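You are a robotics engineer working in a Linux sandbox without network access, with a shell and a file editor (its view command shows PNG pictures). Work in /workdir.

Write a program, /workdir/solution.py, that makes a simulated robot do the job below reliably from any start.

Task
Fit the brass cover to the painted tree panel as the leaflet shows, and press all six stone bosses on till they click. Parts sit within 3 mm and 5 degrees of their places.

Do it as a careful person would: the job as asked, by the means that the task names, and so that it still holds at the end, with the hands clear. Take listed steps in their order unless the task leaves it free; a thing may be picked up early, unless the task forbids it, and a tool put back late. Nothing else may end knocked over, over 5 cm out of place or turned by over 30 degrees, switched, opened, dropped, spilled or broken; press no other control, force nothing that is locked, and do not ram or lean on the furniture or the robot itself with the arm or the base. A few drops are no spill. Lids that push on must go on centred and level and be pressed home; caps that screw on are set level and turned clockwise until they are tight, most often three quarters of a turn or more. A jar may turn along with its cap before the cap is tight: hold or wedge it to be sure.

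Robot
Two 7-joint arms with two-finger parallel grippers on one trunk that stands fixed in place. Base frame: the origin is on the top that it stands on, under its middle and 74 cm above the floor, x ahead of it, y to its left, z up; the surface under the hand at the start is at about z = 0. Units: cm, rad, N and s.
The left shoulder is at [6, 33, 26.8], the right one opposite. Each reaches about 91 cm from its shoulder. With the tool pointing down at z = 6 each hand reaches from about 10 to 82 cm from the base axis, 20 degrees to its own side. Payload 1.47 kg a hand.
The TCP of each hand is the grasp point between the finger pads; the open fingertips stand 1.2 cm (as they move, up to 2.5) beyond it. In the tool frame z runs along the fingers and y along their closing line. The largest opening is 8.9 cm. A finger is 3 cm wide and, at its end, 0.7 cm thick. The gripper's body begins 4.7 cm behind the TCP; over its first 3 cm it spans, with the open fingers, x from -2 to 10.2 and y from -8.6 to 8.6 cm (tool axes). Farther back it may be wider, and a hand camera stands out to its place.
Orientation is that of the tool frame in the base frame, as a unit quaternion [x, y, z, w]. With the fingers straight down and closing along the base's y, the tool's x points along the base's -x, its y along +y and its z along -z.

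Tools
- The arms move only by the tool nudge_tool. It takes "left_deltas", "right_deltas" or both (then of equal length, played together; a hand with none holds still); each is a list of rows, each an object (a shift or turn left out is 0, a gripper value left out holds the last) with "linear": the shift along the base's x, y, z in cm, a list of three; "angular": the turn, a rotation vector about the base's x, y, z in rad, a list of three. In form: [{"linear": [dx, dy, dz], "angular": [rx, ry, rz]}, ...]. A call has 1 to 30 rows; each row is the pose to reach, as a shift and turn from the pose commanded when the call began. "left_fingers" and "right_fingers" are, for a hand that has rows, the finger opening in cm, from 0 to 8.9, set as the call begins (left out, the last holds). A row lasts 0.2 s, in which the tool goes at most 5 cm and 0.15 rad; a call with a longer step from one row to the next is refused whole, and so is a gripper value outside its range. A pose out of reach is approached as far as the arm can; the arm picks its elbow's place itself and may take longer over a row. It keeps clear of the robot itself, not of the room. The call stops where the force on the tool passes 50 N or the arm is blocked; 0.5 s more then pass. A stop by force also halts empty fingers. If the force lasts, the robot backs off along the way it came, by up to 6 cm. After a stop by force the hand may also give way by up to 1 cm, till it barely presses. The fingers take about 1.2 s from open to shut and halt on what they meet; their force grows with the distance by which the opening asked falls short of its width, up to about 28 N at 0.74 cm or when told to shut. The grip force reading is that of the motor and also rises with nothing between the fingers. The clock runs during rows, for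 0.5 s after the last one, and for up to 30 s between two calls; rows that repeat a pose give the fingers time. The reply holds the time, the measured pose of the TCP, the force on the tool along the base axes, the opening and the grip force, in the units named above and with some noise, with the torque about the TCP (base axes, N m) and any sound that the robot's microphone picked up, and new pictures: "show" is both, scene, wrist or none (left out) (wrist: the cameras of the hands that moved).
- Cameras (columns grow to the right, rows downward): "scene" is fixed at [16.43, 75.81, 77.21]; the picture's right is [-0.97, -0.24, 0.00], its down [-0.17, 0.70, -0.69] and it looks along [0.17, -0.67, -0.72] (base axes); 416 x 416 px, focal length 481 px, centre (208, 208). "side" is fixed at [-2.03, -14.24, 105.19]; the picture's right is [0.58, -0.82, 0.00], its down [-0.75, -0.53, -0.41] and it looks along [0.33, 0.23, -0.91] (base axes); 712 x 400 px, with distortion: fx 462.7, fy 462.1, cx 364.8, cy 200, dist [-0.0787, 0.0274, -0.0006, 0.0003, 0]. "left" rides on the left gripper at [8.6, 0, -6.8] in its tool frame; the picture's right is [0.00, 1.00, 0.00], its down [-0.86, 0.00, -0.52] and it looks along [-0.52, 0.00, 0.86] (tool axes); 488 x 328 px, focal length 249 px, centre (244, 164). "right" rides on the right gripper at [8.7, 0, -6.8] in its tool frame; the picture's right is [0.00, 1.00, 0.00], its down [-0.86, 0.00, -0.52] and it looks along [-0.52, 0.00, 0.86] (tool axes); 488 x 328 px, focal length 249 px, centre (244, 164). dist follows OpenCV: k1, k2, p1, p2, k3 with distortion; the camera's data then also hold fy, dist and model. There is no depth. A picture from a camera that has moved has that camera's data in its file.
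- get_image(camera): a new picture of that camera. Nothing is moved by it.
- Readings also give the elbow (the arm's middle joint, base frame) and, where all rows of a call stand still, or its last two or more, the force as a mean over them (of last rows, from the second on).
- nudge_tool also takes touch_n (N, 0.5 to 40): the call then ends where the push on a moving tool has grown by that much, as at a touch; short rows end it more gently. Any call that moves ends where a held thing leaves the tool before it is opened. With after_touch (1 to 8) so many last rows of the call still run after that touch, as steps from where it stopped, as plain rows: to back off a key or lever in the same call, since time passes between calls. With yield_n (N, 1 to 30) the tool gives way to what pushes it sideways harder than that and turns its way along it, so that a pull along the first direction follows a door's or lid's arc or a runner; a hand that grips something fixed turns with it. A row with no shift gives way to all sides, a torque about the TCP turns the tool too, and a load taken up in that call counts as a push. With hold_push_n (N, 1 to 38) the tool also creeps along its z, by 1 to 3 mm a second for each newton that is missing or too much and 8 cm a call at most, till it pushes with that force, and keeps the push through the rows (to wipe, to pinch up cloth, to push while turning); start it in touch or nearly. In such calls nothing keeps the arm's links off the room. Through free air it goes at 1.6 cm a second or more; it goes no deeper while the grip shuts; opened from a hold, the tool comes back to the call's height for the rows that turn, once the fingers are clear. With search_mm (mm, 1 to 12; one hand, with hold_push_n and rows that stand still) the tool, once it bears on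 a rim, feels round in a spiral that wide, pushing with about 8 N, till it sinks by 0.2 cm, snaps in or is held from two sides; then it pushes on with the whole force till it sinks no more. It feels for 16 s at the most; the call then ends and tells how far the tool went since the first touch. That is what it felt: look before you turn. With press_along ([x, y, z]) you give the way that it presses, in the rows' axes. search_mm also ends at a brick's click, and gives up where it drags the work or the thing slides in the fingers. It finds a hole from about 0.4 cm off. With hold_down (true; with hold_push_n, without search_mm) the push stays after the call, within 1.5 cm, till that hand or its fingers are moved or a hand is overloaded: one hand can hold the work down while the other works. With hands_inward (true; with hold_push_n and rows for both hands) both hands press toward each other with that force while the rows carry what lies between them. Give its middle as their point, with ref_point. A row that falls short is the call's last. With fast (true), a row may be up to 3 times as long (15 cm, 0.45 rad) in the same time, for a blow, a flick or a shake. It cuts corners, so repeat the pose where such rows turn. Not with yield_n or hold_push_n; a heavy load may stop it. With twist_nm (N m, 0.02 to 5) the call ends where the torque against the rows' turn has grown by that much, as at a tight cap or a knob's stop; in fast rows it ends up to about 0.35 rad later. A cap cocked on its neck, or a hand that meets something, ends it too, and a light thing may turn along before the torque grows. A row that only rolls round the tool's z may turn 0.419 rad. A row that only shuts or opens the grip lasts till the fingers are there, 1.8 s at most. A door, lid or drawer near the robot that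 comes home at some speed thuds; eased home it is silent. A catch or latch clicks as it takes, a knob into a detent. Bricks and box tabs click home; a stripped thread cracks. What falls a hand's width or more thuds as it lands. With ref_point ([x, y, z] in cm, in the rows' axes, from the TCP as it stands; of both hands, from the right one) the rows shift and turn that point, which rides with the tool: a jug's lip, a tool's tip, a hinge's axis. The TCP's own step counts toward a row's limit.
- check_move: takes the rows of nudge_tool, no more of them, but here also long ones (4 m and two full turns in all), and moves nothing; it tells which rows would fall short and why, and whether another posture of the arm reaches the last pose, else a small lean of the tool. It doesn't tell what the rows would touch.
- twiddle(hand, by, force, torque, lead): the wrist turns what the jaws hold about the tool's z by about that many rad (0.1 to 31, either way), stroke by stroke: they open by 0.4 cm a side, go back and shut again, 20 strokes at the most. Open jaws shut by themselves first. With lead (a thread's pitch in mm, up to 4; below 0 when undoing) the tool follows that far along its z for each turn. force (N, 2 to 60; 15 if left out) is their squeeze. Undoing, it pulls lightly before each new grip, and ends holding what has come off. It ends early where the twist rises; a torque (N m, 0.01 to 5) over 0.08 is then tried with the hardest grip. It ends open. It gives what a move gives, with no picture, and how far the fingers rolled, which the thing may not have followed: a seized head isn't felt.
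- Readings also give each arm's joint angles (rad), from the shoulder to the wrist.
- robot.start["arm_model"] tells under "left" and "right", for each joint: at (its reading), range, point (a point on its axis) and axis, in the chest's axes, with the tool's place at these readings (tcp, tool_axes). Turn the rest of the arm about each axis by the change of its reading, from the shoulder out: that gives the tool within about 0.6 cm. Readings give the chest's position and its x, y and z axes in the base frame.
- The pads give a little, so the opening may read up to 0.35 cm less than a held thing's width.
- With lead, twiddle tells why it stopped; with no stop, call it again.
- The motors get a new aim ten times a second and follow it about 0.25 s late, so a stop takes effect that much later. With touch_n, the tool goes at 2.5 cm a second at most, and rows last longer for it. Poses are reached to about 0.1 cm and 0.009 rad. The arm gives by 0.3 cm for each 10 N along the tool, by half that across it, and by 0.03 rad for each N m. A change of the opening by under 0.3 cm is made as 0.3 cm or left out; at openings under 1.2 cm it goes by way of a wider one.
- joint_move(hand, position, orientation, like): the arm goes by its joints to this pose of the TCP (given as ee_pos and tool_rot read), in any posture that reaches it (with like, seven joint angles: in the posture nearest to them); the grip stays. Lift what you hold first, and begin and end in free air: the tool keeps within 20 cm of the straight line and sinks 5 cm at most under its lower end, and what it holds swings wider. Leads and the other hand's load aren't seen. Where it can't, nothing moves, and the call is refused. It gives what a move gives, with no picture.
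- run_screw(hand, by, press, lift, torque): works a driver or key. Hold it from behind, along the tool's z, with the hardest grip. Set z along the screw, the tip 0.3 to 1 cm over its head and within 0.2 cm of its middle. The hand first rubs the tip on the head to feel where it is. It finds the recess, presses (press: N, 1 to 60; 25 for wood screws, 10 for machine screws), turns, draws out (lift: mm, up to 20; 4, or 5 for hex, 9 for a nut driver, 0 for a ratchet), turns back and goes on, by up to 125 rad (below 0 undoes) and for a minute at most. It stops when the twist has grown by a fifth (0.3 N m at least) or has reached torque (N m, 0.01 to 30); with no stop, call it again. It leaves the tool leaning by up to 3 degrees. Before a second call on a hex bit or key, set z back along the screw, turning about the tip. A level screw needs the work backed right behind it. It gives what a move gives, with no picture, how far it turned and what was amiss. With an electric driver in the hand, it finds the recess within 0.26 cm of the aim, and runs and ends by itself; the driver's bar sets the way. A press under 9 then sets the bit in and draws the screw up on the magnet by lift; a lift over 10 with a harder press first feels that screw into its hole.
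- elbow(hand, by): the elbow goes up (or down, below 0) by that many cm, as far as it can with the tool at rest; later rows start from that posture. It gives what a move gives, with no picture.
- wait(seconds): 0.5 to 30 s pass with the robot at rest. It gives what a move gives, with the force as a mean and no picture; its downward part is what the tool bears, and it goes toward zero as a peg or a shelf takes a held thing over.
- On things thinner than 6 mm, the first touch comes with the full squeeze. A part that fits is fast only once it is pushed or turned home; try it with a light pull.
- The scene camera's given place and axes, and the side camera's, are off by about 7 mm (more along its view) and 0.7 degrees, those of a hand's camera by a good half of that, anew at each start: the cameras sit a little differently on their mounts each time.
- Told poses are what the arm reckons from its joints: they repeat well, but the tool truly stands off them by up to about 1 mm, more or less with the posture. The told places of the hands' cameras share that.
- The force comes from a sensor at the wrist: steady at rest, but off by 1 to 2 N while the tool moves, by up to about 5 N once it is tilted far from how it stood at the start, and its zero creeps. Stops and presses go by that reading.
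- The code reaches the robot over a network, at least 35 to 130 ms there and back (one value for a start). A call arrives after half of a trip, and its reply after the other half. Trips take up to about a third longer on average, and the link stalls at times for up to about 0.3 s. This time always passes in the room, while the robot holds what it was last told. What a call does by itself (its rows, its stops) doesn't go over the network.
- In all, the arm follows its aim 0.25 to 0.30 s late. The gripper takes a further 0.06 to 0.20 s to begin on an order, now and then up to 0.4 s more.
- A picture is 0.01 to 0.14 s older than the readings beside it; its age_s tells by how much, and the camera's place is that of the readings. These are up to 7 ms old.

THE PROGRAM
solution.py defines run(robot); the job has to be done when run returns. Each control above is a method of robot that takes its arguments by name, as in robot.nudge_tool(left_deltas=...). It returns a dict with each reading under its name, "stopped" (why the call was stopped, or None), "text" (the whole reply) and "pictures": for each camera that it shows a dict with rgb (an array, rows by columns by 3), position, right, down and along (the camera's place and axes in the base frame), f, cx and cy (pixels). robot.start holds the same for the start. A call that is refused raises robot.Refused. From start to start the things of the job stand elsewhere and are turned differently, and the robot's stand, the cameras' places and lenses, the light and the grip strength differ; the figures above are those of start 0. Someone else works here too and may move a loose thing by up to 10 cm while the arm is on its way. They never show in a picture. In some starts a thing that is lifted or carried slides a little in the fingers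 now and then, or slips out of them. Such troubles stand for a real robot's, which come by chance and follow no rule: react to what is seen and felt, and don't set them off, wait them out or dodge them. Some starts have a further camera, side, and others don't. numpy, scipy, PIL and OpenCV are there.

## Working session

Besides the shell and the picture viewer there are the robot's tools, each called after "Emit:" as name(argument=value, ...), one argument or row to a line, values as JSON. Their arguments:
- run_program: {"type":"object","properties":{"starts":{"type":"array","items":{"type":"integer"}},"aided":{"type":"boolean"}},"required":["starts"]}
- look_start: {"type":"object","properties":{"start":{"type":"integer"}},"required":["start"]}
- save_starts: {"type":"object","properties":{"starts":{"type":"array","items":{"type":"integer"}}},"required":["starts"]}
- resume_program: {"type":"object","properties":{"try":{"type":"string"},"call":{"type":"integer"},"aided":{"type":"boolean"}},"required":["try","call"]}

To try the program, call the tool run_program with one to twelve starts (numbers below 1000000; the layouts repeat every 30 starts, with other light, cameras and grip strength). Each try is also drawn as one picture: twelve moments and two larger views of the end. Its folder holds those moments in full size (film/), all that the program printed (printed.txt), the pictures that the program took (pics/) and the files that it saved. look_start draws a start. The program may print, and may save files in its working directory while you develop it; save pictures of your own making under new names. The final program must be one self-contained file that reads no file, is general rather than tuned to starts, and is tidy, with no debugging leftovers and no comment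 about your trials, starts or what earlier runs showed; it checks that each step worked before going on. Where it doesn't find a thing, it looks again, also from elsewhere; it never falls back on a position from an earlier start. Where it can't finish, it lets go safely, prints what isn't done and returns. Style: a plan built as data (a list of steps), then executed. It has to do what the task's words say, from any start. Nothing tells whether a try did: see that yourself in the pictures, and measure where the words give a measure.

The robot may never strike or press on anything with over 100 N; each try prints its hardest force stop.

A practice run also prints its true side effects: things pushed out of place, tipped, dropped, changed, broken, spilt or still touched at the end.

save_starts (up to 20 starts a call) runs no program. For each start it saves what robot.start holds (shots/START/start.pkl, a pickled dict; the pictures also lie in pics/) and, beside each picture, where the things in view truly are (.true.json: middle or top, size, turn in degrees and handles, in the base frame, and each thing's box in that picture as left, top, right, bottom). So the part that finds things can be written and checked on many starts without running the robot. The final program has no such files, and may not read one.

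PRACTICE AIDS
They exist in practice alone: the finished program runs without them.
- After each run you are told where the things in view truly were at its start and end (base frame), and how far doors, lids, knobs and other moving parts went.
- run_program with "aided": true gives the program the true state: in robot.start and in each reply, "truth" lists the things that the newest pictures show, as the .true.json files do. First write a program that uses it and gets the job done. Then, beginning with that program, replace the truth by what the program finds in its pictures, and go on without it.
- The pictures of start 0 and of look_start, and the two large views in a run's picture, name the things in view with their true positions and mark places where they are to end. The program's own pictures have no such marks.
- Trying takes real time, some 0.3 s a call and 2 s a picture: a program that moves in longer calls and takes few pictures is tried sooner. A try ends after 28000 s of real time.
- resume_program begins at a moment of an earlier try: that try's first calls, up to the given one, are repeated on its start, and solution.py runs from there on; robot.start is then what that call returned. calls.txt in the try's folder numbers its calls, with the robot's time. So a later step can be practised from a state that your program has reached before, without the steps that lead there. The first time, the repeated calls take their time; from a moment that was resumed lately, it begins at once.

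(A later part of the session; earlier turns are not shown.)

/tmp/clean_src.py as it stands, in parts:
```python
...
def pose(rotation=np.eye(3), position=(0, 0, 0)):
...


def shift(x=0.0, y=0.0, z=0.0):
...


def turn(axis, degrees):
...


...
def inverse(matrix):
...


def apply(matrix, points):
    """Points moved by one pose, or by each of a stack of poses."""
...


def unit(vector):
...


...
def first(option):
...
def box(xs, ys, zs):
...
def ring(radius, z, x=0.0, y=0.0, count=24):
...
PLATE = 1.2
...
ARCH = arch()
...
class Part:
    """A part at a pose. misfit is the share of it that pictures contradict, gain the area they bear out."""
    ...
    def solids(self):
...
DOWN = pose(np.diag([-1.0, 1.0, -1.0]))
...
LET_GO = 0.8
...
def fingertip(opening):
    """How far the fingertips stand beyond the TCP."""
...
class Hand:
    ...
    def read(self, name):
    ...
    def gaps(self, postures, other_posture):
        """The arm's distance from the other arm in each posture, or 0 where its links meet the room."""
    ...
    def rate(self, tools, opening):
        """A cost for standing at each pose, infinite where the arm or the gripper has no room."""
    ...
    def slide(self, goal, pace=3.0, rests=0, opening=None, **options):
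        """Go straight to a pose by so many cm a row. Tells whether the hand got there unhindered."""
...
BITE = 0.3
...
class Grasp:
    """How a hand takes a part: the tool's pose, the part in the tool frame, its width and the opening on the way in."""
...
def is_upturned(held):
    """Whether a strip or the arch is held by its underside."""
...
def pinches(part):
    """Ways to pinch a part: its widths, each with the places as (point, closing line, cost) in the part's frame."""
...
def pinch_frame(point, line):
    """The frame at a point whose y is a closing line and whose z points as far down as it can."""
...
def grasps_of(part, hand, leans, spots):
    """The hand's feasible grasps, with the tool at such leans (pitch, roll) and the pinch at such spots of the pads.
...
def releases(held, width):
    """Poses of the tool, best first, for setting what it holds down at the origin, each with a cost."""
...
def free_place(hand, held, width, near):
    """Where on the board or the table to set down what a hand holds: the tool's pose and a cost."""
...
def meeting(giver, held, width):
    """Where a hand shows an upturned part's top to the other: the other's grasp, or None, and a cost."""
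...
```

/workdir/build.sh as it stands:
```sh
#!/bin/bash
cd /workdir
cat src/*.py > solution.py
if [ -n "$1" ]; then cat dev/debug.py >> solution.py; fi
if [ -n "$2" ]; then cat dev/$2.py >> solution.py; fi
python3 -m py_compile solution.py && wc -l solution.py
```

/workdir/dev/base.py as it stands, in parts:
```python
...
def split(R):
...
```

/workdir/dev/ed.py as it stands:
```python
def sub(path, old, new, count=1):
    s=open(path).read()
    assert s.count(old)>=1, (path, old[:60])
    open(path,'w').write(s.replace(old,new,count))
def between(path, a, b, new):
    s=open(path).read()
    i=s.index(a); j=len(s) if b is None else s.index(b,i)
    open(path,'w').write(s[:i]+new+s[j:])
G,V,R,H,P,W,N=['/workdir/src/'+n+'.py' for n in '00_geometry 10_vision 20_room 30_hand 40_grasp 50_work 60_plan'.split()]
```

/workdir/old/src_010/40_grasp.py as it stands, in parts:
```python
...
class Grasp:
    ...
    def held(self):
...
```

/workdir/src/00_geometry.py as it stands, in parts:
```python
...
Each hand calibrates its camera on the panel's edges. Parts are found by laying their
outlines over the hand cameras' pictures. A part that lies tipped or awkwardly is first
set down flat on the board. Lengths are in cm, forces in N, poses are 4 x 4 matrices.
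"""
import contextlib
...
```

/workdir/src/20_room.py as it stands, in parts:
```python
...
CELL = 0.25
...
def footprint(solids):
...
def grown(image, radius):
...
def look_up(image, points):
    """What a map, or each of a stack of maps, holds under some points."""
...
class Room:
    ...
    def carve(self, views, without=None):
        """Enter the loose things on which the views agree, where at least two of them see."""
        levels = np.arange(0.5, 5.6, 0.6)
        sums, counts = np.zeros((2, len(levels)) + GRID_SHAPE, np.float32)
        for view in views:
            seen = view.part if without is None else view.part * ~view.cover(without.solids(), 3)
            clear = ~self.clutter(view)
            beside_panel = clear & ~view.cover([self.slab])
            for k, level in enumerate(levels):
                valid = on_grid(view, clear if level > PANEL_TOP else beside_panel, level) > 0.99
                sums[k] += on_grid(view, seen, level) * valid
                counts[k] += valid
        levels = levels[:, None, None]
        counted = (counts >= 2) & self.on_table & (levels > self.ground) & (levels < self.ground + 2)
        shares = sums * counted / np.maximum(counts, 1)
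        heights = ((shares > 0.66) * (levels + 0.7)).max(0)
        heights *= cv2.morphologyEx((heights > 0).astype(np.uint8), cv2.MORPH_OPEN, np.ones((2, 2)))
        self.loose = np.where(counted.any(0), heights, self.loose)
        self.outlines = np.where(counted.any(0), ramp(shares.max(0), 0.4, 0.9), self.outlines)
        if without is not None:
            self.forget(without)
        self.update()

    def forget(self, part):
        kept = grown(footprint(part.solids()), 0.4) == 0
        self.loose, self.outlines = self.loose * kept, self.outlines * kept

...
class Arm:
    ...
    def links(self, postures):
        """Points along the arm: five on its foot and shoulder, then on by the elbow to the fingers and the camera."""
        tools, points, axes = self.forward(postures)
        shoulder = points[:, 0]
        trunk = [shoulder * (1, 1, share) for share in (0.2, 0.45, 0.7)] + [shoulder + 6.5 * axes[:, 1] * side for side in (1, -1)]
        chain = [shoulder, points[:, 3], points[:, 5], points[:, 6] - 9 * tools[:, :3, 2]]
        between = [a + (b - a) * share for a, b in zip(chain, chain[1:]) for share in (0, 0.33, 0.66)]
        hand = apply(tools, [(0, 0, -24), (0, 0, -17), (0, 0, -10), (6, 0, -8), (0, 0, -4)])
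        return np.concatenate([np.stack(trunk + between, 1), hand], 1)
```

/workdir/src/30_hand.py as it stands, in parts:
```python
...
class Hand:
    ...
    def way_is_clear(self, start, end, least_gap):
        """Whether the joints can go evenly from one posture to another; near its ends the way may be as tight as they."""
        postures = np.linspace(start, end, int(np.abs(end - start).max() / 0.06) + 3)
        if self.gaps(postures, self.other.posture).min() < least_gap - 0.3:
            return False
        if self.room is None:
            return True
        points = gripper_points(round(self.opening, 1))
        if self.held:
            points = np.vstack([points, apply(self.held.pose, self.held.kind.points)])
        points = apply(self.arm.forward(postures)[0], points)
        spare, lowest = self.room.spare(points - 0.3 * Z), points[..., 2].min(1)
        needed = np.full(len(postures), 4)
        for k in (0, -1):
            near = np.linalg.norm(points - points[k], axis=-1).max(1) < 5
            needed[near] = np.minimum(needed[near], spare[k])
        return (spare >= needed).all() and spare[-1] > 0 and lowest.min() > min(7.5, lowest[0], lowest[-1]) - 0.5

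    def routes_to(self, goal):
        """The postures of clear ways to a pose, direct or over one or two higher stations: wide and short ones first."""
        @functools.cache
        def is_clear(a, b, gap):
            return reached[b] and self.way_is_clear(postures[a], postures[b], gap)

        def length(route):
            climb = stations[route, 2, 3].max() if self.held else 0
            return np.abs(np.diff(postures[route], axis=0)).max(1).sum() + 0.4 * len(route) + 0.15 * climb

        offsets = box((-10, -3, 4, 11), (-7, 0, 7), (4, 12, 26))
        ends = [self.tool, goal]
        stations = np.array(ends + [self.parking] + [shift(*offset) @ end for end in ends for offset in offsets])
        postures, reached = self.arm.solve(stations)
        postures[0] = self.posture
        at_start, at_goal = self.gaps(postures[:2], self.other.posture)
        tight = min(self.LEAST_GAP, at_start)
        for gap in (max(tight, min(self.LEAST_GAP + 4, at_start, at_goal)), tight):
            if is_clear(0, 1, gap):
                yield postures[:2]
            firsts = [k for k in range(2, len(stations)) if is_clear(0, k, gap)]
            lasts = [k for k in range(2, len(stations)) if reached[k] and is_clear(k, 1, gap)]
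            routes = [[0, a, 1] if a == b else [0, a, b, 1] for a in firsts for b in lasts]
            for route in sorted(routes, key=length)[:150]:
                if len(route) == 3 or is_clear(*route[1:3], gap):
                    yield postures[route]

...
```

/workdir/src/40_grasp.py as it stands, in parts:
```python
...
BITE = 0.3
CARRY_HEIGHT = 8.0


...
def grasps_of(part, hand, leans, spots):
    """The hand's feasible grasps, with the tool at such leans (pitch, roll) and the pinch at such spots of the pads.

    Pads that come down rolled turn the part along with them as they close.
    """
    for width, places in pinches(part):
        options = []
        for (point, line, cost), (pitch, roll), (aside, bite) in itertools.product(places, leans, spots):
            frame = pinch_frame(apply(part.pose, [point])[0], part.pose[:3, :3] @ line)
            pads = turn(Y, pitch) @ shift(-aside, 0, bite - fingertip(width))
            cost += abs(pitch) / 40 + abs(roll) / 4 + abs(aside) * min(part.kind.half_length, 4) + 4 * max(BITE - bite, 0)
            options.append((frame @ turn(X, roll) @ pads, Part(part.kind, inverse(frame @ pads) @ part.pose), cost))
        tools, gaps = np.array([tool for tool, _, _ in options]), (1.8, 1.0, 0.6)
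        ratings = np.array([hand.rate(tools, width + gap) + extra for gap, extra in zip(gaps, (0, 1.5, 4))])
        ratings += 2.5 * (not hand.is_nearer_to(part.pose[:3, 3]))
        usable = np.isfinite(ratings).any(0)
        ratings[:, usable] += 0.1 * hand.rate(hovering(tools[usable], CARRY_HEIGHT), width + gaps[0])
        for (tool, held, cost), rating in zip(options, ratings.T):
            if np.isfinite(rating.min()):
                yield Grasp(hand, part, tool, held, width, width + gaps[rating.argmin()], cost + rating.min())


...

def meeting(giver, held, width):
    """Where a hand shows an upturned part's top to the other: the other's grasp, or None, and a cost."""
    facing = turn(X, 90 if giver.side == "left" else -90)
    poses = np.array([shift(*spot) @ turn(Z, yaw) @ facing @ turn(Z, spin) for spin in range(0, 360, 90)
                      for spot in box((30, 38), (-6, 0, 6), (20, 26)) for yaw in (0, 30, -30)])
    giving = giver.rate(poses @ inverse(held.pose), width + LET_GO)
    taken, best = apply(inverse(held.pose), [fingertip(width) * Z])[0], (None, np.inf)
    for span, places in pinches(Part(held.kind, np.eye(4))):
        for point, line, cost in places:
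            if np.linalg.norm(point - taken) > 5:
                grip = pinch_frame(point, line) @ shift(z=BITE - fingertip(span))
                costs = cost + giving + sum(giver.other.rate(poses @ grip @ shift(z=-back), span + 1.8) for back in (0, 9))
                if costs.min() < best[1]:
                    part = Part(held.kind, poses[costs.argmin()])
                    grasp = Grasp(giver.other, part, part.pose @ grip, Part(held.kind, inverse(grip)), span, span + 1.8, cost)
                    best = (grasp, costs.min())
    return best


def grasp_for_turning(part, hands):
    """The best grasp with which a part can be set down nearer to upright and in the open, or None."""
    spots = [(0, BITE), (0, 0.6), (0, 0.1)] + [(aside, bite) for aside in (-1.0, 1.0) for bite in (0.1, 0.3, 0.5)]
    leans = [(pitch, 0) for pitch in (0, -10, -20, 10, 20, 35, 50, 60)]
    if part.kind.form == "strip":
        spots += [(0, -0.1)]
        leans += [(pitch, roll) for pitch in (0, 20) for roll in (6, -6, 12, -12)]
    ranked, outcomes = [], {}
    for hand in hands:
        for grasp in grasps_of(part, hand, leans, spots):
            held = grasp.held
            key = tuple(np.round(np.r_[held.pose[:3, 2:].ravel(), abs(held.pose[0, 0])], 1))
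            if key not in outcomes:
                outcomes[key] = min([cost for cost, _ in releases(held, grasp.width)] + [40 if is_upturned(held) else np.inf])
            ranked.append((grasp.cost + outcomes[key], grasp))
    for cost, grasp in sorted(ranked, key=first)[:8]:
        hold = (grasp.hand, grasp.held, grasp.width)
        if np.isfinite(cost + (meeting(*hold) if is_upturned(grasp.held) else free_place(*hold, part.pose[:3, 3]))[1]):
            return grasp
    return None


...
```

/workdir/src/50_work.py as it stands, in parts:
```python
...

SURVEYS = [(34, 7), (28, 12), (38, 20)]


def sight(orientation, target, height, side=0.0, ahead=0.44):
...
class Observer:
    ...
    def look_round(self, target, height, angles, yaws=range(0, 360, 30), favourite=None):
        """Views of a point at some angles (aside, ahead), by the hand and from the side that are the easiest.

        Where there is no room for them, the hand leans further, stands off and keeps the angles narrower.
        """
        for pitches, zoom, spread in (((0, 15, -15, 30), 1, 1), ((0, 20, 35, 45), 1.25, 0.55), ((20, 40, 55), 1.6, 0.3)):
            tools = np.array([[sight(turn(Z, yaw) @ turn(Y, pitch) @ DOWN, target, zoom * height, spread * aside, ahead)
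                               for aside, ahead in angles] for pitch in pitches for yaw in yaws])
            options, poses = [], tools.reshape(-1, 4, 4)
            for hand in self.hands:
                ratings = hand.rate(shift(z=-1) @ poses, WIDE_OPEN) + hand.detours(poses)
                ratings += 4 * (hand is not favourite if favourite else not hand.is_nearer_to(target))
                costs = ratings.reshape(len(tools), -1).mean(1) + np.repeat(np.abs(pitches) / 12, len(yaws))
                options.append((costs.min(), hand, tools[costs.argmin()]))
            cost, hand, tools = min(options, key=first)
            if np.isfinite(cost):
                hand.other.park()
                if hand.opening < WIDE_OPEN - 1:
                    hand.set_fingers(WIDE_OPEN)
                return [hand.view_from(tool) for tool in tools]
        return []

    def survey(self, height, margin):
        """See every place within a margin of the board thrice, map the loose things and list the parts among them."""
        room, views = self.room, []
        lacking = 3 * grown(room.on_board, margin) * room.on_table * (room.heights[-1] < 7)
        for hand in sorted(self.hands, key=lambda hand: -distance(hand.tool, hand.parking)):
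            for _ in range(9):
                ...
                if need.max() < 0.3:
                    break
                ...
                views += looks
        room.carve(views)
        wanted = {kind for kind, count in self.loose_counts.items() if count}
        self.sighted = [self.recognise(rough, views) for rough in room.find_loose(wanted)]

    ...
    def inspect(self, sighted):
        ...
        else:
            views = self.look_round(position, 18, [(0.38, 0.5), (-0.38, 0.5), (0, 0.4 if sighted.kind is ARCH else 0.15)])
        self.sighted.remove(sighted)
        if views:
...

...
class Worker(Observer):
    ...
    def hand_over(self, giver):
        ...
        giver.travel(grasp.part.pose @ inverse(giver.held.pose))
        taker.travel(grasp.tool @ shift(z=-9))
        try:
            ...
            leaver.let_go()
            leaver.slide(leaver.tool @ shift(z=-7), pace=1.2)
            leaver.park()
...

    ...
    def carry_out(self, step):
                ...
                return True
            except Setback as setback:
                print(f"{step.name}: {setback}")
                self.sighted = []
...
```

```bash
cd /workdir && python3 - <<'E'
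exec(open('dev/ed.py').read())
sub(R,'''        trunk = [shoulder * (1, 1, share) for share in (0.2, 0.45, 0.7)] + [shoulder + 6.5 * axes[:, 1] * side for side in (1, -1)]
''','''        trunk = [shoulder * (1, 1, share) for share in (0.2, 0.45, 0.7)]
        trunk += [shoulder + aside * axes[:, 1] for aside in (6.5, -6.5)]
''')
sub(H,'''"""Whether the joints can go evenly from one posture to another; near its ends the way may be as tight as they."""''','''"""Whether the joints can go evenly from one posture to another; near a tight end the way may be as tight."""''')
sub(H,'''"""The postures of clear ways to a pose, direct or over one or two higher stations: wide and short ones first."""''','''"""The postures of clear ways to a pose, direct or over higher stations: wide and short ones first."""''')
sub(P,'''            cost += abs(pitch) / 40 + abs(roll) / 4 + abs(aside) * min(part.kind.half_length, 4) + 4 * max(BITE - bite, 0)
''','''            cost += abs(pitch) / 40 + abs(roll) / 4
            cost += abs(aside) * min(part.kind.half_length, 4) + 4 * max(BITE - bite, 0)
''')
between(P,'def meeting(giver, held, width):',None,'''def meeting(giver, held, width):
    """The other hand's grasp, or None, on an upturned part whose top is held out to it, and a cost."""
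    facing = turn(X, 90 if giver.side == "left" else -90)
    poses = np.array([shift(*spot) @ turn(Z, yaw) @ facing @ turn(Z, roll) for roll in range(0, 360, 90)
                      for spot in box((30, 38), (-6, 0, 6), (20, 26)) for yaw in (0, 30, -30)])
    giving = giver.rate(poses @ inverse(held.pose), width + LET_GO)
    taker, taken = giver.other, apply(inverse(held.pose), [fingertip(width) * Z])[0]
    best = (None, np.inf)
    for span, places in pinches(Part(held.kind, np.eye(4))):
        for point, line, cost in (place for place in places if np.linalg.norm(place[0] - taken) > 5):
            grip, opening = pinch_frame(point, line) @ shift(z=BITE - fingertip(span)), span + FINGER_GAPS[0]
            costs = cost + giving + sum(taker.rate(poses @ grip @ shift(z=-back), opening) for back in (0, STAND_OFF))
            if costs.min() < best[1]:
                part, hold = Part(held.kind, poses[costs.argmin()]), Part(held.kind, inverse(grip))
                best = (Grasp(taker, part, part.pose @ grip, hold, span, opening, cost), costs.min())
    return best


def grasp_for_turning(part, hands):
    """The best grasp with which a part can be set down nearer to upright and in the open, or None."""
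    def outcome(held, width):
        return 40 if is_upturned(held) else min([cost for cost, _ in releases(held, width)], default=np.inf)

    spots = [(0, BITE), (0, 0.6), (0, 0.1)] + [(aside, bite) for aside in (-1.0, 1.0) for bite in (0.1, 0.3, 0.5)]
    leans = [(pitch, 0) for pitch in (0, -10, -20, 10, 20, 35, 50, 60)]
    if part.kind.form == "strip":
        spots += [(0, -0.1)]
        leans += [(pitch, roll) for pitch in (0, 20) for roll in (6, -6, 12, -12)]
    ranked, outcomes = [], {}
    for hand in hands:
        for grasp in grasps_of(part, hand, leans, spots):
            key = tuple(np.round(np.r_[grasp.held.pose[:3, 2:].ravel(), abs(grasp.held.pose[0, 0])], 1))
            if key not in outcomes:
                outcomes[key] = outcome(grasp.held, grasp.width)
            ranked.append((grasp.cost + outcomes[key], grasp))
    for cost, grasp in sorted(ranked, key=first)[:8]:
        hold = (grasp.hand, grasp.held, grasp.width)
        _, further = meeting(*hold) if is_upturned(grasp.held) else free_place(*hold, part.pose[:3, 3])
        if np.isfinite(cost + further):
            return grasp
    return None


def way_to_drag(part, hands):
    """A cost, a hand, its pose with the shut fingertips on a hemmed-in part, and the shift toward the open."""
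    room, points = hands[0].room, apply(part.pose, part.kind.points)
    floor = (room.heights[0] < points[:, 2].min() + 0.5) & room.on_table
    space = np.minimum(cv2.distanceTransform(floor.astype(np.uint8), cv2.DIST_L2, 3) * CELL, 4)
    move = max(ring(4, 0), key=lambda end: look_up(space, points + np.linspace(0, end, 5)[:, None]).mean())
    _, places = pinches(part)[0]
    tools, awkward, options = [], [], []
    for (point, _, cost), lead, yaw, pitch in itertools.product(places[::2], (0, 0.5), range(0, 360, 30), (0, 25, 50)):
        top = apply(part.pose, [point])[0] + PLATE / 2 * Z + lead * unit(move)
        tools.append(shift(*top) @ turn(Z, yaw) @ DOWN @ turn(Y, pitch) @ shift(1.5 * (pitch > 0), 0, -fingertip(0)))
        awkward.append(3 * cost + 2.5 * lead + pitch / 20)
    for hand in hands:
        costs = hand.rate(shift(z=0.3) @ tools, 0) + hand.rate(shift(*move) @ tools, 0) + awkward
        options.append((costs.min(), hand, tools[costs.argmin()], move))
    return min(options, key=first)
''')
sub(P,'''CARRY_HEIGHT = 8.0
''','''FINGER_GAPS = (1.8, 1.0, 0.6)
CARRY_HEIGHT = 8.0
STAND_OFF = 9.0
''')
sub(P,'''        tools, gaps = np.array([tool for tool, _, _ in options]), (1.8, 1.0, 0.6)
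        ratings = np.array([hand.rate(tools, width + gap) + extra for gap, extra in zip(gaps, (0, 1.5, 4))])
''','''        tools, openings = np.array([tool for tool, _, _ in options]), [width + gap for gap in FINGER_GAPS]
        ratings = np.array([hand.rate(tools, opening) + extra for opening, extra in zip(openings, (0, 1.5, 4))])
''')
sub(P,'CARRY_HEIGHT), width + gaps[0])','CARRY_HEIGHT), openings[0])')
sub(P,'width + gaps[rating.argmin()]','openings[rating.argmin()]')
sub(W,'grasp.tool @ shift(z=-9))','grasp.tool @ shift(z=-STAND_OFF))')
sub(W,'leaver.slide(leaver.tool @ shift(z=-7), pace=1.2)','leaver.slide(leaver.tool @ shift(z=2 - STAND_OFF), pace=1.2)')
sub(W,'''        for pitches, zoom, spread in (((0, 15, -15, 30), 1, 1), ((0, 20, 35, 45), 1.25, 0.55), ((20, 40, 55), 1.6, 0.3)):
''','''        for pitches, zoom, spread in STANCES:
''')
sub(W,'''SURVEYS = [(34, 7), (28, 12), (38, 20)]
''','''SURVEYS = [(34, 7), (28, 12), (38, 20)]
STANCES = [((0, 15, -15, 30), 1, 1), ((0, 20, 35, 45), 1.25, 0.55), ((20, 40, 55), 1.6, 0.3)]
''')
sub(W,'''            views = self.look_round(position, 18, [(0.38, 0.5), (-0.38, 0.5), (0, 0.4 if sighted.kind is ARCH else 0.15)])
''','''            steep = (0, 0.4 if sighted.kind is ARCH else 0.15)
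            views = self.look_round(position, 18, [(0.38, 0.5), (-0.38, 0.5), steep])
''')
sub(W,'''        room.carve(views)
        wanted =''','''        room.forget([room.slab])
        room.carve(views)
        wanted =''')
sub(R,'''            self.forget(without)''','''            self.forget(without.solids())''')
sub(R,'''    def forget(self, part):
        kept = grown(footprint(part.solids()), 0.4) == 0''','''    def forget(self, solids):
        kept = grown(footprint(solids), 0.4) == 0''')
sub(W,'''            except Setback as setback:
                print(f"{step.name}: {setback}")''','''            except (Setback, ValueError) as setback:
                print(f"{step.name}: {setback}")''')
sub(G,'''outlines over the hand cameras' pictures. A part that lies tipped or awkwardly is first
set down flat on the board. Lengths are in cm, forces in N, poses are 4 x 4 matrices.''','''outlines over the hand cameras' pictures. A part that lies tipped or awkwardly is first
set down flat on the board; an upturned one changes hands on the way, and a hemmed-in one
is drawn out. Lengths are in cm, forces in N, poses are 4 x 4 matrices.''')
E
./build.sh dev && awk 'length>120{print FILENAME": "FNR": "$0}' src/*.py; python3 /tmp/t6.py 2>&1 | head -9; python3 /tmp/t1.py | head -6
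```

```text
1940 solution.py
24.1 212 None 0.4s
   drag 0.012425223581068297 left [ 36.48 -13.14   8.58] yaw -60.0 tilt 180.0 [-0. -4.  0.] 0.3s
24.8 193 None 0.4s
   drag 1.0534066883242779 left [42.81 -8.07  8.67] yaw -60.0 tilt 180.0 [-1.04 -3.86  0.  ] 0.3s
24.8 197 ('left', '[ 40.27 -11.48   5.26] yaw 45.7 tilt 143.7', '[ 1.   -3.45  2.25] yaw 45.3 tilt 171.1', 1.85, 2.85, np.float64(18.8)) 0.9s
    [ 36.19 -12.67   4.17] yaw -60.0 tilt 171.1 [ 39.5 -11.5   1.8] yaw -105.0 tilt 0.0 0.5989890158529199
   drag 0.3520275477083921 left [42.62 -8.24  8.55] yaw -60.0 tilt 180.0 [-1.04 -3.86  0.  ] 0.3s
24.6 78 None 0.7s
   drag 4.747137375880833 left [ 47.93 -11.1    5.27] yaw 180.0 tilt 180.0 [ 2.   -3.46  0.  ] 0.2s
30.9 -5 long brass strip left held [-5.5  -0.    1.93] yaw 0.0 tilt 0.0 | meet [38.  6. 20.] [-0. -0. -1.] [ 0. -1.  0.] taker [ 0.   -0.    2.23] cost 0.4 2.5s
     [('l', [33.0, 14.0, 16.0]), ('l', [26.0, 12.0, 11.0]), ('l', [38.0, 8.0, 14.0]), ('r', [38.0, -5.0, 20.0])]
     [-0.07  0.31  0.08  2.58  1.57  1.54  0.25] [0.08 0.11 0.02 2.62 1.67 1.53 0.41] [21.86]
30.9 -5 long brass strip right held [-1.77  0.    2.54] yaw -180.0 tilt 10.0 | meet [38.  6. 20.] [-0. -0.  1.] [0. 1. 0.] taker [3.5  0.   2.23] cost 1.1 2.0s
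     [('r', [31.0, -18.0, 16.0]), ('r', [24.0, -4.0, 15.0]), ('r', [38.0, 4.0, 18.0]), ('l', [39.0, 34.0, 27.0]), ('l', [38.0, 17.0, 24.0])]
     [0.21 0.39 0.14 2.49 1.93 1.6  0.23] [-0.3   0.02 -0.    2.6   1.31  1.72  0.5 ] [22.29]
```

Emit:
run_program(
  starts=[57,600,602,603,604,605,606,607],
)

```text
start 57: the program ran to its end; ended at 993 s after 609 calls; force stops 0; side effects: none; picture: runs/026_start57/film.png
truly, at the start (base frame, cm): long brass strip middle [37.9, 7.0, 1.8], turned 0.0 degrees; long brass strip middle [19.4, 13.2, 1.7], turned -173.0 degrees; short brass strip middle [51.3, -39.1, 1.7], turned 153.0 degrees; short brass strip middle [37.7, -40.3, 1.8], turned 69.0 degrees; brass arch middle [24.1, -26.3, 1.8], turned -144.0 degrees; red stone boss middle [48.7, -6.3, 2.2], turned 76.0 degrees; red stone boss middle [43.1, 22.3, 2.2], turned 176.0 degrees; red stone boss middle [19.6, 25.6, 1.4], turned -108.0 degrees; red stone boss middle [24.0, 3.2, 2.2], turned -40.0 degrees; green stone boss middle [22.7, 19.7, 2.2], turned -44.0 degrees; green stone boss middle [41.8, 28.5, 2.2], turned -62.0 degrees; painted tree panel middle [35.9, -10.0, 3.5], turned -90.0 degrees; brass cover leaflet middle [61.9, -10.0, 13.3], turned -90.0 degrees; brass cover work board middle [35.9, -10.0, 1.0], turned -90.0 degrees
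truly, at the end (base frame, cm): long brass strip middle [35.8, -16.8, 4.2], turned 0.0 degrees; long brass strip middle [35.8, -3.0, 4.2], turned 0.0 degrees; short brass strip middle [26.9, -9.9, 4.2], turned -90.0 degrees; short brass strip middle [44.7, -9.8, 4.2], turned 90.0 degrees; brass arch middle [39.2, -9.7, 4.2], turned -90.0 degrees; red stone boss middle [44.7, -2.9, 5.8], turned -148.0 degrees; red stone boss middle [26.9, -2.9, 5.8], turned 146.0 degrees; red stone boss middle [26.9, -16.7, 5.8], turned 120.0 degrees; red stone boss middle [44.7, -16.7, 5.8], turned -25.0 degrees; green stone boss middle [37.6, -13.4, 5.8], turned -58.0 degrees; green stone boss middle [37.6, -6.2, 5.8], turned -107.0 degrees

start 600: the program ran to its end; ended at 1013 s after 639 calls; force stops 0; side effects: none; picture: runs/026_start600/film.png
truly, at the start (base frame, cm): long brass strip middle [35.6, 11.6, 1.8], turned -180.0 degrees; long brass strip middle [35.2, 23.6, 1.8], turned 163.0 degrees; short brass strip middle [42.9, -16.9, 1.8], turned -156.0 degrees; short brass strip middle [35.3, -30.5, 1.8], turned -23.0 degrees; brass arch middle [21.2, -19.4, 1.6], turned 167.0 degrees; red stone boss middle [42.4, 43.4, 1.0], turned -23.0 degrees; red stone boss middle [19.6, 16.2, 1.4], turned -136.0 degrees; red stone boss middle [19.7, 32.8, 1.4], turned 155.0 degrees; red stone boss middle [46.3, 33.9, 2.2], turned 117.0 degrees; green stone boss middle [18.2, 24.6, 0.9], turned 76.0 degrees; green stone boss middle [26.1, 41.3, 1.0], turned 174.0 degrees; brass cover leaflet middle [61.9, 0.0, 13.3], turned -90.0 degrees; painted tree panel middle [35.9, 0.0, 3.5], turned -90.0 degrees; brass cover work board middle [35.9, 0.0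, 1.0], turned -90.0 degrees
truly, at the end (base frame, cm): long brass strip middle [35.8, -6.9, 4.2], turned 0.0 degrees; long brass strip middle [35.8, 7.0, 4.2], turned 0.0 degrees; short brass strip middle [44.7, 0.1, 4.2], turned -90.0 degrees; short brass strip middle [26.8, 0.1, 4.2], turned 90.0 degrees; brass arch middle [39.2, 0.1, 4.2], turned -91.0 degrees; red stone boss middle [44.7, -6.8, 5.8], turned 44.0 degrees; red stone boss middle [26.9, -6.8, 5.8], turned -47.0 degrees; red stone boss middle [26.9, 7.0, 5.8], turned 3.0 degrees; red stone boss middle [44.7, 7.0, 5.8], turned 72.0 degrees; green stone boss middle [37.6, 3.7, 5.8], turned 170.0 degrees; green stone boss middle [37.6, -3.5, 5.8], turned 25.0 degrees

start 602: the program ran to its end; ended at 960 s after 618 calls; force stops 0; side effects: none; picture: runs/026_start602/film.png
truly, at the start (base frame, cm): long brass strip middle [37.9, 7.0, 1.8], turned 0.0 degrees; long brass strip middle [19.6, 19.8, 1.4], turned -98.0 degrees; short brass strip middle [46.6, -38.9, 1.8], turned 98.0 degrees; short brass strip middle [38.0, -40.1, 1.8], turned 98.0 degrees; brass arch middle [20.0, -14.0, 1.5], turned 70.0 degrees; red stone boss middle [52.2, 25.8, 1.0], turned 94.0 degrees; red stone boss middle [26.5, 27.7, 2.2], turned 94.0 degrees; red stone boss middle [33.6, 1.1, 2.2], turned -41.0 degrees; red stone boss middle [21.6, -1.7, 2.2], turned 47.0 degrees; green stone boss middle [40.2, 26.7, 2.2], turned 12.0 degrees; green stone boss middle [43.5, 22.5, 2.2], turned 28.0 degrees; painted tree panel middle [35.9, -10.0, 3.5], turned -90.0 degrees; brass cover leaflet middle [62.2, -15.1, 13.3], turned -90.0 degrees; brass cover work board middle [35.9, -10.0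, 1.0], turned -90.0 degrees
truly, at the end (base frame, cm): long brass strip middle [35.8, -17.0, 4.2], turned 180.0 degrees; long brass strip middle [35.8, -3.1, 4.2], turned -180.0 degrees; short brass strip middle [44.8, -10.1, 4.2], turned -90.0 degrees; short brass strip middle [26.9, -10.1, 4.2], turned -90.0 degrees; brass arch middle [39.3, -10.1, 4.2], turned -89.0 degrees; red stone boss middle [26.9, -3.2, 5.8], turned 34.0 degrees; red stone boss middle [27.0, -17.0, 5.8], turned 36.0 degrees; red stone boss middle [44.7, -3.2, 5.8], turned -2.0 degrees; red stone boss middle [44.8, -17.0, 5.8], turned 2.0 degrees; green stone boss middle [37.6, -6.5, 5.8], turned -18.0 degrees; green stone boss middle [37.6, -13.7, 5.8], turned -13.0 degrees

start 603: the program ran to its end; ended at 796 s after 507 calls; force stops 0; side effects: none; picture: runs/026_start603/film.png
truly, at the start (base frame, cm): long brass strip middle [37.9, 7.0, 1.8], turned 0.0 degrees; long brass strip middle [37.9, 13.5, 1.8], turned 0.0 degrees; short brass strip middle [52.0, -36.5, 1.6], turned 160.0 degrees; short brass strip middle [34.8, -32.7, 1.8], turned 112.0 degrees; brass arch middle [23.9, -25.9, 1.8], turned 164.0 degrees; red stone boss middle [25.0, 23.4, 2.2], turned -99.0 degrees; red stone boss middle [42.5, 18.8, 2.2], turned 7.0 degrees; red stone boss middle [39.2, 27.3, 2.2], turned 33.0 degrees; red stone boss middle [45.0, 23.4, 2.2], turned 63.0 degrees; green stone boss middle [31.4, 1.3, 2.2], turned -138.0 degrees; green stone boss middle [49.6, 27.2, 2.2], turned 11.0 degrees; brass cover leaflet middle [61.9, -10.0, 13.3], turned -90.0 degrees; painted tree panel middle [35.9, -10.0, 3.5], turned -90.0 degrees; brass cover work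 board middle [35.9, -10.0, 1.0], turned -90.0 degrees
truly, at the end (base frame, cm): long brass strip middle [35.8, -16.9, 4.2], turned 180.0 degrees; long brass strip middle [35.7, -3.1, 4.2], turned 180.0 degrees; short brass strip middle [26.8, -9.9, 4.2], turned 89.0 degrees; short brass strip middle [44.7, -9.9, 4.2], turned -90.0 degrees; brass arch middle [39.2, -10.0, 4.2], turned -91.0 degrees; red stone boss middle [44.6, -16.9, 5.8], turned -114.0 degrees; red stone boss middle [26.8, -3.1, 5.8], turned -38.0 degrees; red stone boss middle [26.8, -16.9, 5.8], turned -13.0 degrees; red stone boss middle [44.6, -3.1, 5.8], turned -26.0 degrees; green stone boss middle [37.5, -6.4, 5.8], turned -109.0 degrees; green stone boss middle [37.5, -13.6, 5.8], turned -111.0 degrees

start 604: the program ran to its end; ended at 775 s after 508 calls; force stops 0; side effects: none; picture: runs/026_start604/film.png
truly, at the start (base frame, cm): long brass strip middle [37.9, 17.0, 1.8], turned 0.0 degrees; long brass strip middle [48.0, 24.1, 1.8], turned 3.0 degrees; short brass strip middle [45.5, -20.4, 1.8], turned -93.0 degrees; short brass strip middle [39.2, -23.0, 1.8], turned 89.0 degrees; brass arch middle [26.1, -26.5, 1.8], turned 105.0 degrees; red stone boss middle [37.0, 39.9, 2.2], turned 51.0 degrees; red stone boss middle [23.0, 16.6, 2.2], turned -47.0 degrees; red stone boss middle [45.4, 43.2, 1.0], turned 24.0 degrees; red stone boss middle [29.8, 21.2, 2.2], turned -15.0 degrees; green stone boss middle [22.9, 31.5, 2.2], turned -4.0 degrees; green stone boss middle [29.1, 37.3, 2.2], turned -151.0 degrees; brass cover leaflet middle [61.9, 0.0, 13.3], turned -90.0 degrees; painted tree panel middle [35.9, 0.0, 3.5], turned -90.0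 degrees; brass cover work board middle [35.9, 0.0, 1.0], turned -90.0 degrees
truly, at the end (base frame, cm): long brass strip middle [35.8, -7.0, 4.2], turned -180.0 degrees; long brass strip middle [35.7, 6.9, 4.2], turned 0.0 degrees; short brass strip middle [44.8, 0.0, 4.2], turned -90.0 degrees; short brass strip middle [26.8, -0.1, 4.2], turned 90.0 degrees; brass arch middle [39.3, -0.1, 4.2], turned -90.0 degrees; red stone boss middle [44.7, -7.0, 5.8], turned -9.0 degrees; red stone boss middle [26.9, 6.8, 5.8], turned -46.0 degrees; red stone boss middle [26.9, -7.0, 5.8], turned -121.0 degrees; red stone boss middle [44.7, 6.8, 5.8], turned -15.0 degrees; green stone boss middle [37.6, 3.5, 5.8], turned -64.0 degrees; green stone boss middle [37.6, -3.7, 5.8], turned 165.0 degrees

start 605: the program ran to its end; ended at 748 s after 475 calls; force stops 0; side effects: none; picture: runs/026_start605/film.png
truly, at the start (base frame, cm): long brass strip middle [50.3, 9.1, 1.8], turned -177.0 degrees; long brass strip middle [25.7, 8.9, 1.8], turned 7.0 degrees; short brass strip middle [42.2, -28.8, 1.8], turned 173.0 degrees; short brass strip middle [39.1, -43.3, 1.8], turned -74.0 degrees; brass arch middle [24.7, -41.7, 1.8], turned 104.0 degrees; red stone boss middle [25.7, -4.1, 2.2], turned -13.0 degrees; red stone boss middle [33.9, 19.6, 2.2], turned 167.0 degrees; red stone boss middle [25.9, 19.7, 2.2], turned 25.0 degrees; red stone boss middle [42.9, 22.9, 2.2], turned 61.0 degrees; green stone boss middle [26.5, 26.5, 1.0], turned 10.0 degrees; green stone boss middle [32.7, 26.4, 0.9], turned -9.0 degrees; painted tree panel middle [35.9, -15.0, 3.5], turned -90.0 degrees; brass cover leaflet middle [61.9, -15.0, 13.3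], turned -90.0 degrees; brass cover work board middle [35.9, -15.0, 1.0], turned -90.0 degrees
truly, at the end (base frame, cm): long brass strip middle [35.8, -8.1, 4.2], turned -179.0 degrees; long brass strip middle [35.9, -21.9, 4.2], turned -179.0 degrees; short brass strip middle [44.8, -14.9, 4.2], turned -89.0 degrees; short brass strip middle [26.9, -15.1, 4.2], turned 91.0 degrees; brass arch middle [39.3, -14.9, 4.2], turned -90.0 degrees; red stone boss middle [27.0, -21.9, 5.8], turned -11.0 degrees; red stone boss middle [44.8, -21.8, 5.8], turned 139.0 degrees; red stone boss middle [26.9, -8.1, 5.8], turned -4.0 degrees; red stone boss middle [44.7, -8.0, 5.8], turned 30.0 degrees; green stone boss middle [37.6, -11.3, 5.8], turned 26.0 degrees; green stone boss middle [37.7, -18.5, 5.8], turned 25.0 degrees

start 606: the program ran to its end; ended at 713 s after 456 calls; force stops 0; side effects: none; picture: runs/026_start606/film.png
truly, at the start (base frame, cm): long brass strip middle [25.0, 30.2, 1.8], turned 83.0 degrees; long brass strip middle [35.6, 29.6, 1.8], turned -87.0 degrees; short brass strip middle [22.7, -36.6, 1.8], turned -166.0 degrees; short brass strip middle [44.1, -30.0, 1.8], turned 94.0 degrees; brass arch middle [31.9, -27.9, 1.8], turned 4.0 degrees; red stone boss middle [45.7, 29.8, 2.2], turned -153.0 degrees; red stone boss middle [49.4, -5.4, 2.2], turned 176.0 degrees; red stone boss middle [30.1, 19.9, 2.2], turned 165.0 degrees; red stone boss middle [22.1, -4.0, 2.2], turned -30.0 degrees; green stone boss middle [45.0, 25.0, 2.2], turned 82.0 degrees; green stone boss middle [32.6, 5.3, 2.2], turned 111.0 degrees; brass cover leaflet middle [61.9, -10.0, 13.3], turned -90.0 degrees; painted tree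 panel middle [35.9, -10.0, 3.5], turned -90.0 degrees; brass cover work board middle [35.9, -10.0, 1.0], turned -90.0 degrees
truly, at the end (base frame, cm): long brass strip middle [36.0, -3.1, 4.2], turned 180.0 degrees; long brass strip middle [35.9, -16.9, 4.2], turned 180.0 degrees; short brass strip middle [27.1, -10.0, 4.2], turned -90.0 degrees; short brass strip middle [44.9, -10.1, 4.2], turned 90.0 degrees; brass arch middle [39.5, -10.0, 4.2], turned -90.0 degrees; red stone boss middle [44.8, -17.0, 5.8], turned 102.0 degrees; red stone boss middle [44.9, -3.2, 5.8], turned -49.0 degrees; red stone boss middle [27.0, -16.9, 5.8], turned 141.0 degrees; red stone boss middle [27.1, -3.1, 5.8], turned -151.0 degrees; green stone boss middle [37.7, -13.6, 5.8], turned 26.0 degrees; green stone boss middle [37.8, -6.4, 5.8], turned 110.0 degrees

start 607: the program ran to its end; ended at 767 s after 510 calls; force stops 0; side effects: none; picture: runs/026_start607/film.png
truly, at the start (base frame, cm): long brass strip middle [42.3, 41.6, 0.6], turned 178.0 degrees; long brass strip middle [31.9, 25.9, 1.8], turned 83.0 degrees; short brass strip middle [30.8, -18.6, 1.8], turned -98.0 degrees; short brass strip middle [35.9, -24.5, 1.8], turned -90.0 degrees; brass arch middle [19.0, -26.5, 1.8], turned 103.0 degrees; red stone boss middle [23.4, 13.3, 2.2], turned 6.0 degrees; red stone boss middle [42.9, 34.7, 2.2], turned -2.0 degrees; red stone boss middle [26.8, 41.3, 1.4], turned 66.0 degrees; red stone boss middle [37.4, 24.5, 2.2], turned 102.0 degrees; green stone boss middle [16.3, 19.5, 2.2], turned -71.0 degrees; green stone boss middle [20.3, 39.4, 2.2], turned 97.0 degrees; brass cover leaflet middle [56.9, 0.0, 13.3], turned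 -90.0 degrees; painted tree panel middle [30.9, 0.0, 3.5], turned -90.0 degrees; brass cover work board middle [30.9, 0.0, 1.0], turned -90.0 degrees
truly, at the end (base frame, cm): long brass strip middle [30.9, 6.8, 4.2], turned 180.0 degrees; long brass strip middle [30.8, -7.0, 4.2], turned 0.0 degrees; short brass strip middle [21.9, 0.0, 4.2], turned -90.0 degrees; short brass strip middle [39.7, -0.1, 4.2], turned 90.0 degrees; brass arch middle [34.3, -0.1, 4.2], turned -91.0 degrees; red stone boss middle [22.0, 6.9, 5.8], turned 21.0 degrees; red stone boss middle [39.8, 6.8, 5.8], turned -46.0 degrees; red stone boss middle [21.9, -6.9, 5.8], turned 70.0 degrees; red stone boss middle [39.7, -7.0, 5.8], turned 72.0 degrees; green stone boss middle [32.6, 3.5, 5.8], turned -72.0 degrees; green stone boss middle [32.6, -3.7, 5.8], turned 18.0 degrees
```

```bash
cd /workdir; cat > dev/margins.py <<'E'
import sys,re,glob
for d in sorted(glob.glob(f'/workdir/runs/{int(sys.argv[1]):03d}_start*')):
    t=open(d+'/printed.txt').read(); L=t.split('\n')
    cal=[float(x) for x in re.findall(r'CAL .* misfit ([\d.]+|inf)',t)]
    rec=[float(x) for x in re.findall(r' REC#.* misfit ([\d.]+)',t)]
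    fit=[float(x) for x in re.findall(r' FIT#.* misfit ([\d.]+)',t)]
    jud=[float(x) for x in re.findall(r' JUDGE#.* misfit ([\d.]+)',t)]
    Fz=[float(x) for x in re.findall(r'F\[[-\d.]+, [-\d.]+, ([-\d.]+)\]',t)]
    print(d.split('_')[-1],'cal',cal,'rec',sorted(rec)[-2:],'fit',sorted(fit)[-2:],'judge',sorted(jud)[-2:],'Fz %.0f'%max(Fz),'search',t.count('search_mm'),'nopanel',len(re.findall(r'PANEL v\d+ None',t)),'refused',t.count('REFUSED'),'picks',t.count('\nPICK'),'|',[l[:20] for l in L if l.startswith(('The cover','Not done','Traceback'))])
    for l in L:
        if re.match(r'(lay|set|press|find|calib|check)',l): print('      ',l[:120].replace(' stone','').replace(' brass',''))
E
python3 dev/margins.py 26
```

```text
start57 cal [0.167, 0.158] rec [0.083, 0.09] fit [0.552, 1.0] judge [0.166, 0.511] Fz 25 search 4 nopanel 3 refused 0 picks 17 | ['The cover is fitted.']
       lay the right long strip: the long strip is not in its place
start600 cal [0.194, 0.207] rec [0.061, 0.064] fit [0.101, 0.178] judge [0.102, 0.144] Fz 31 search 3 nopanel 4 refused 0 picks 19 | ['The cover is fitted.']
       set the top right red boss: the red boss slipped out of the fingers
start602 cal [0.142, 0.106] rec [0.095, 0.116] fit [0.165, 0.963] judge [0.112, 0.114] Fz 24 search 2 nopanel 3 refused 0 picks 16 | ['The cover is fitted.']
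       lay the left long strip: the long strip is no longer where it was
       lay the left long strip: the long strip slipped out of the fingers
       set the top left red boss: the red boss slipped out of the fingers
start603 cal [0.15, 0.226] rec [0.07, 0.074] fit [0.056, 0.072] judge [0.106, 0.121] Fz 34 search 1 nopanel 3 refused 0 picks 14 | ['The cover is fitted.']
       set the right green boss: the fingers did not close on the green boss
start604 cal [0.112, 0.22] rec [0.068, 0.069] fit [0.084, 1.0] judge [0.105, 0.111] Fz 32 search 1 nopanel 3 refused 0 picks 15 | ['The cover is fitted.']
start605 cal [0.156, 0.15] rec [0.055, 0.055] fit [0.095, 0.125] judge [0.125, 0.17] Fz 25 search 2 nopanel 4 refused 0 picks 14 | ['The cover is fitted.']
start606 cal [0.163, 0.171] rec [0.102, 0.102] fit [0.154, 1.0] judge [0.11, 0.119] Fz 31 search 0 nopanel 3 refused 0 picks 13 | ['The cover is fitted.']
start607 cal [0.137, 0.161] rec [0.052, 0.068] fit [0.104, 1.0] judge [0.088, 0.1] Fz 24 search 1 nopanel 3 refused 0 picks 15 | ['The cover is fitted.']
```

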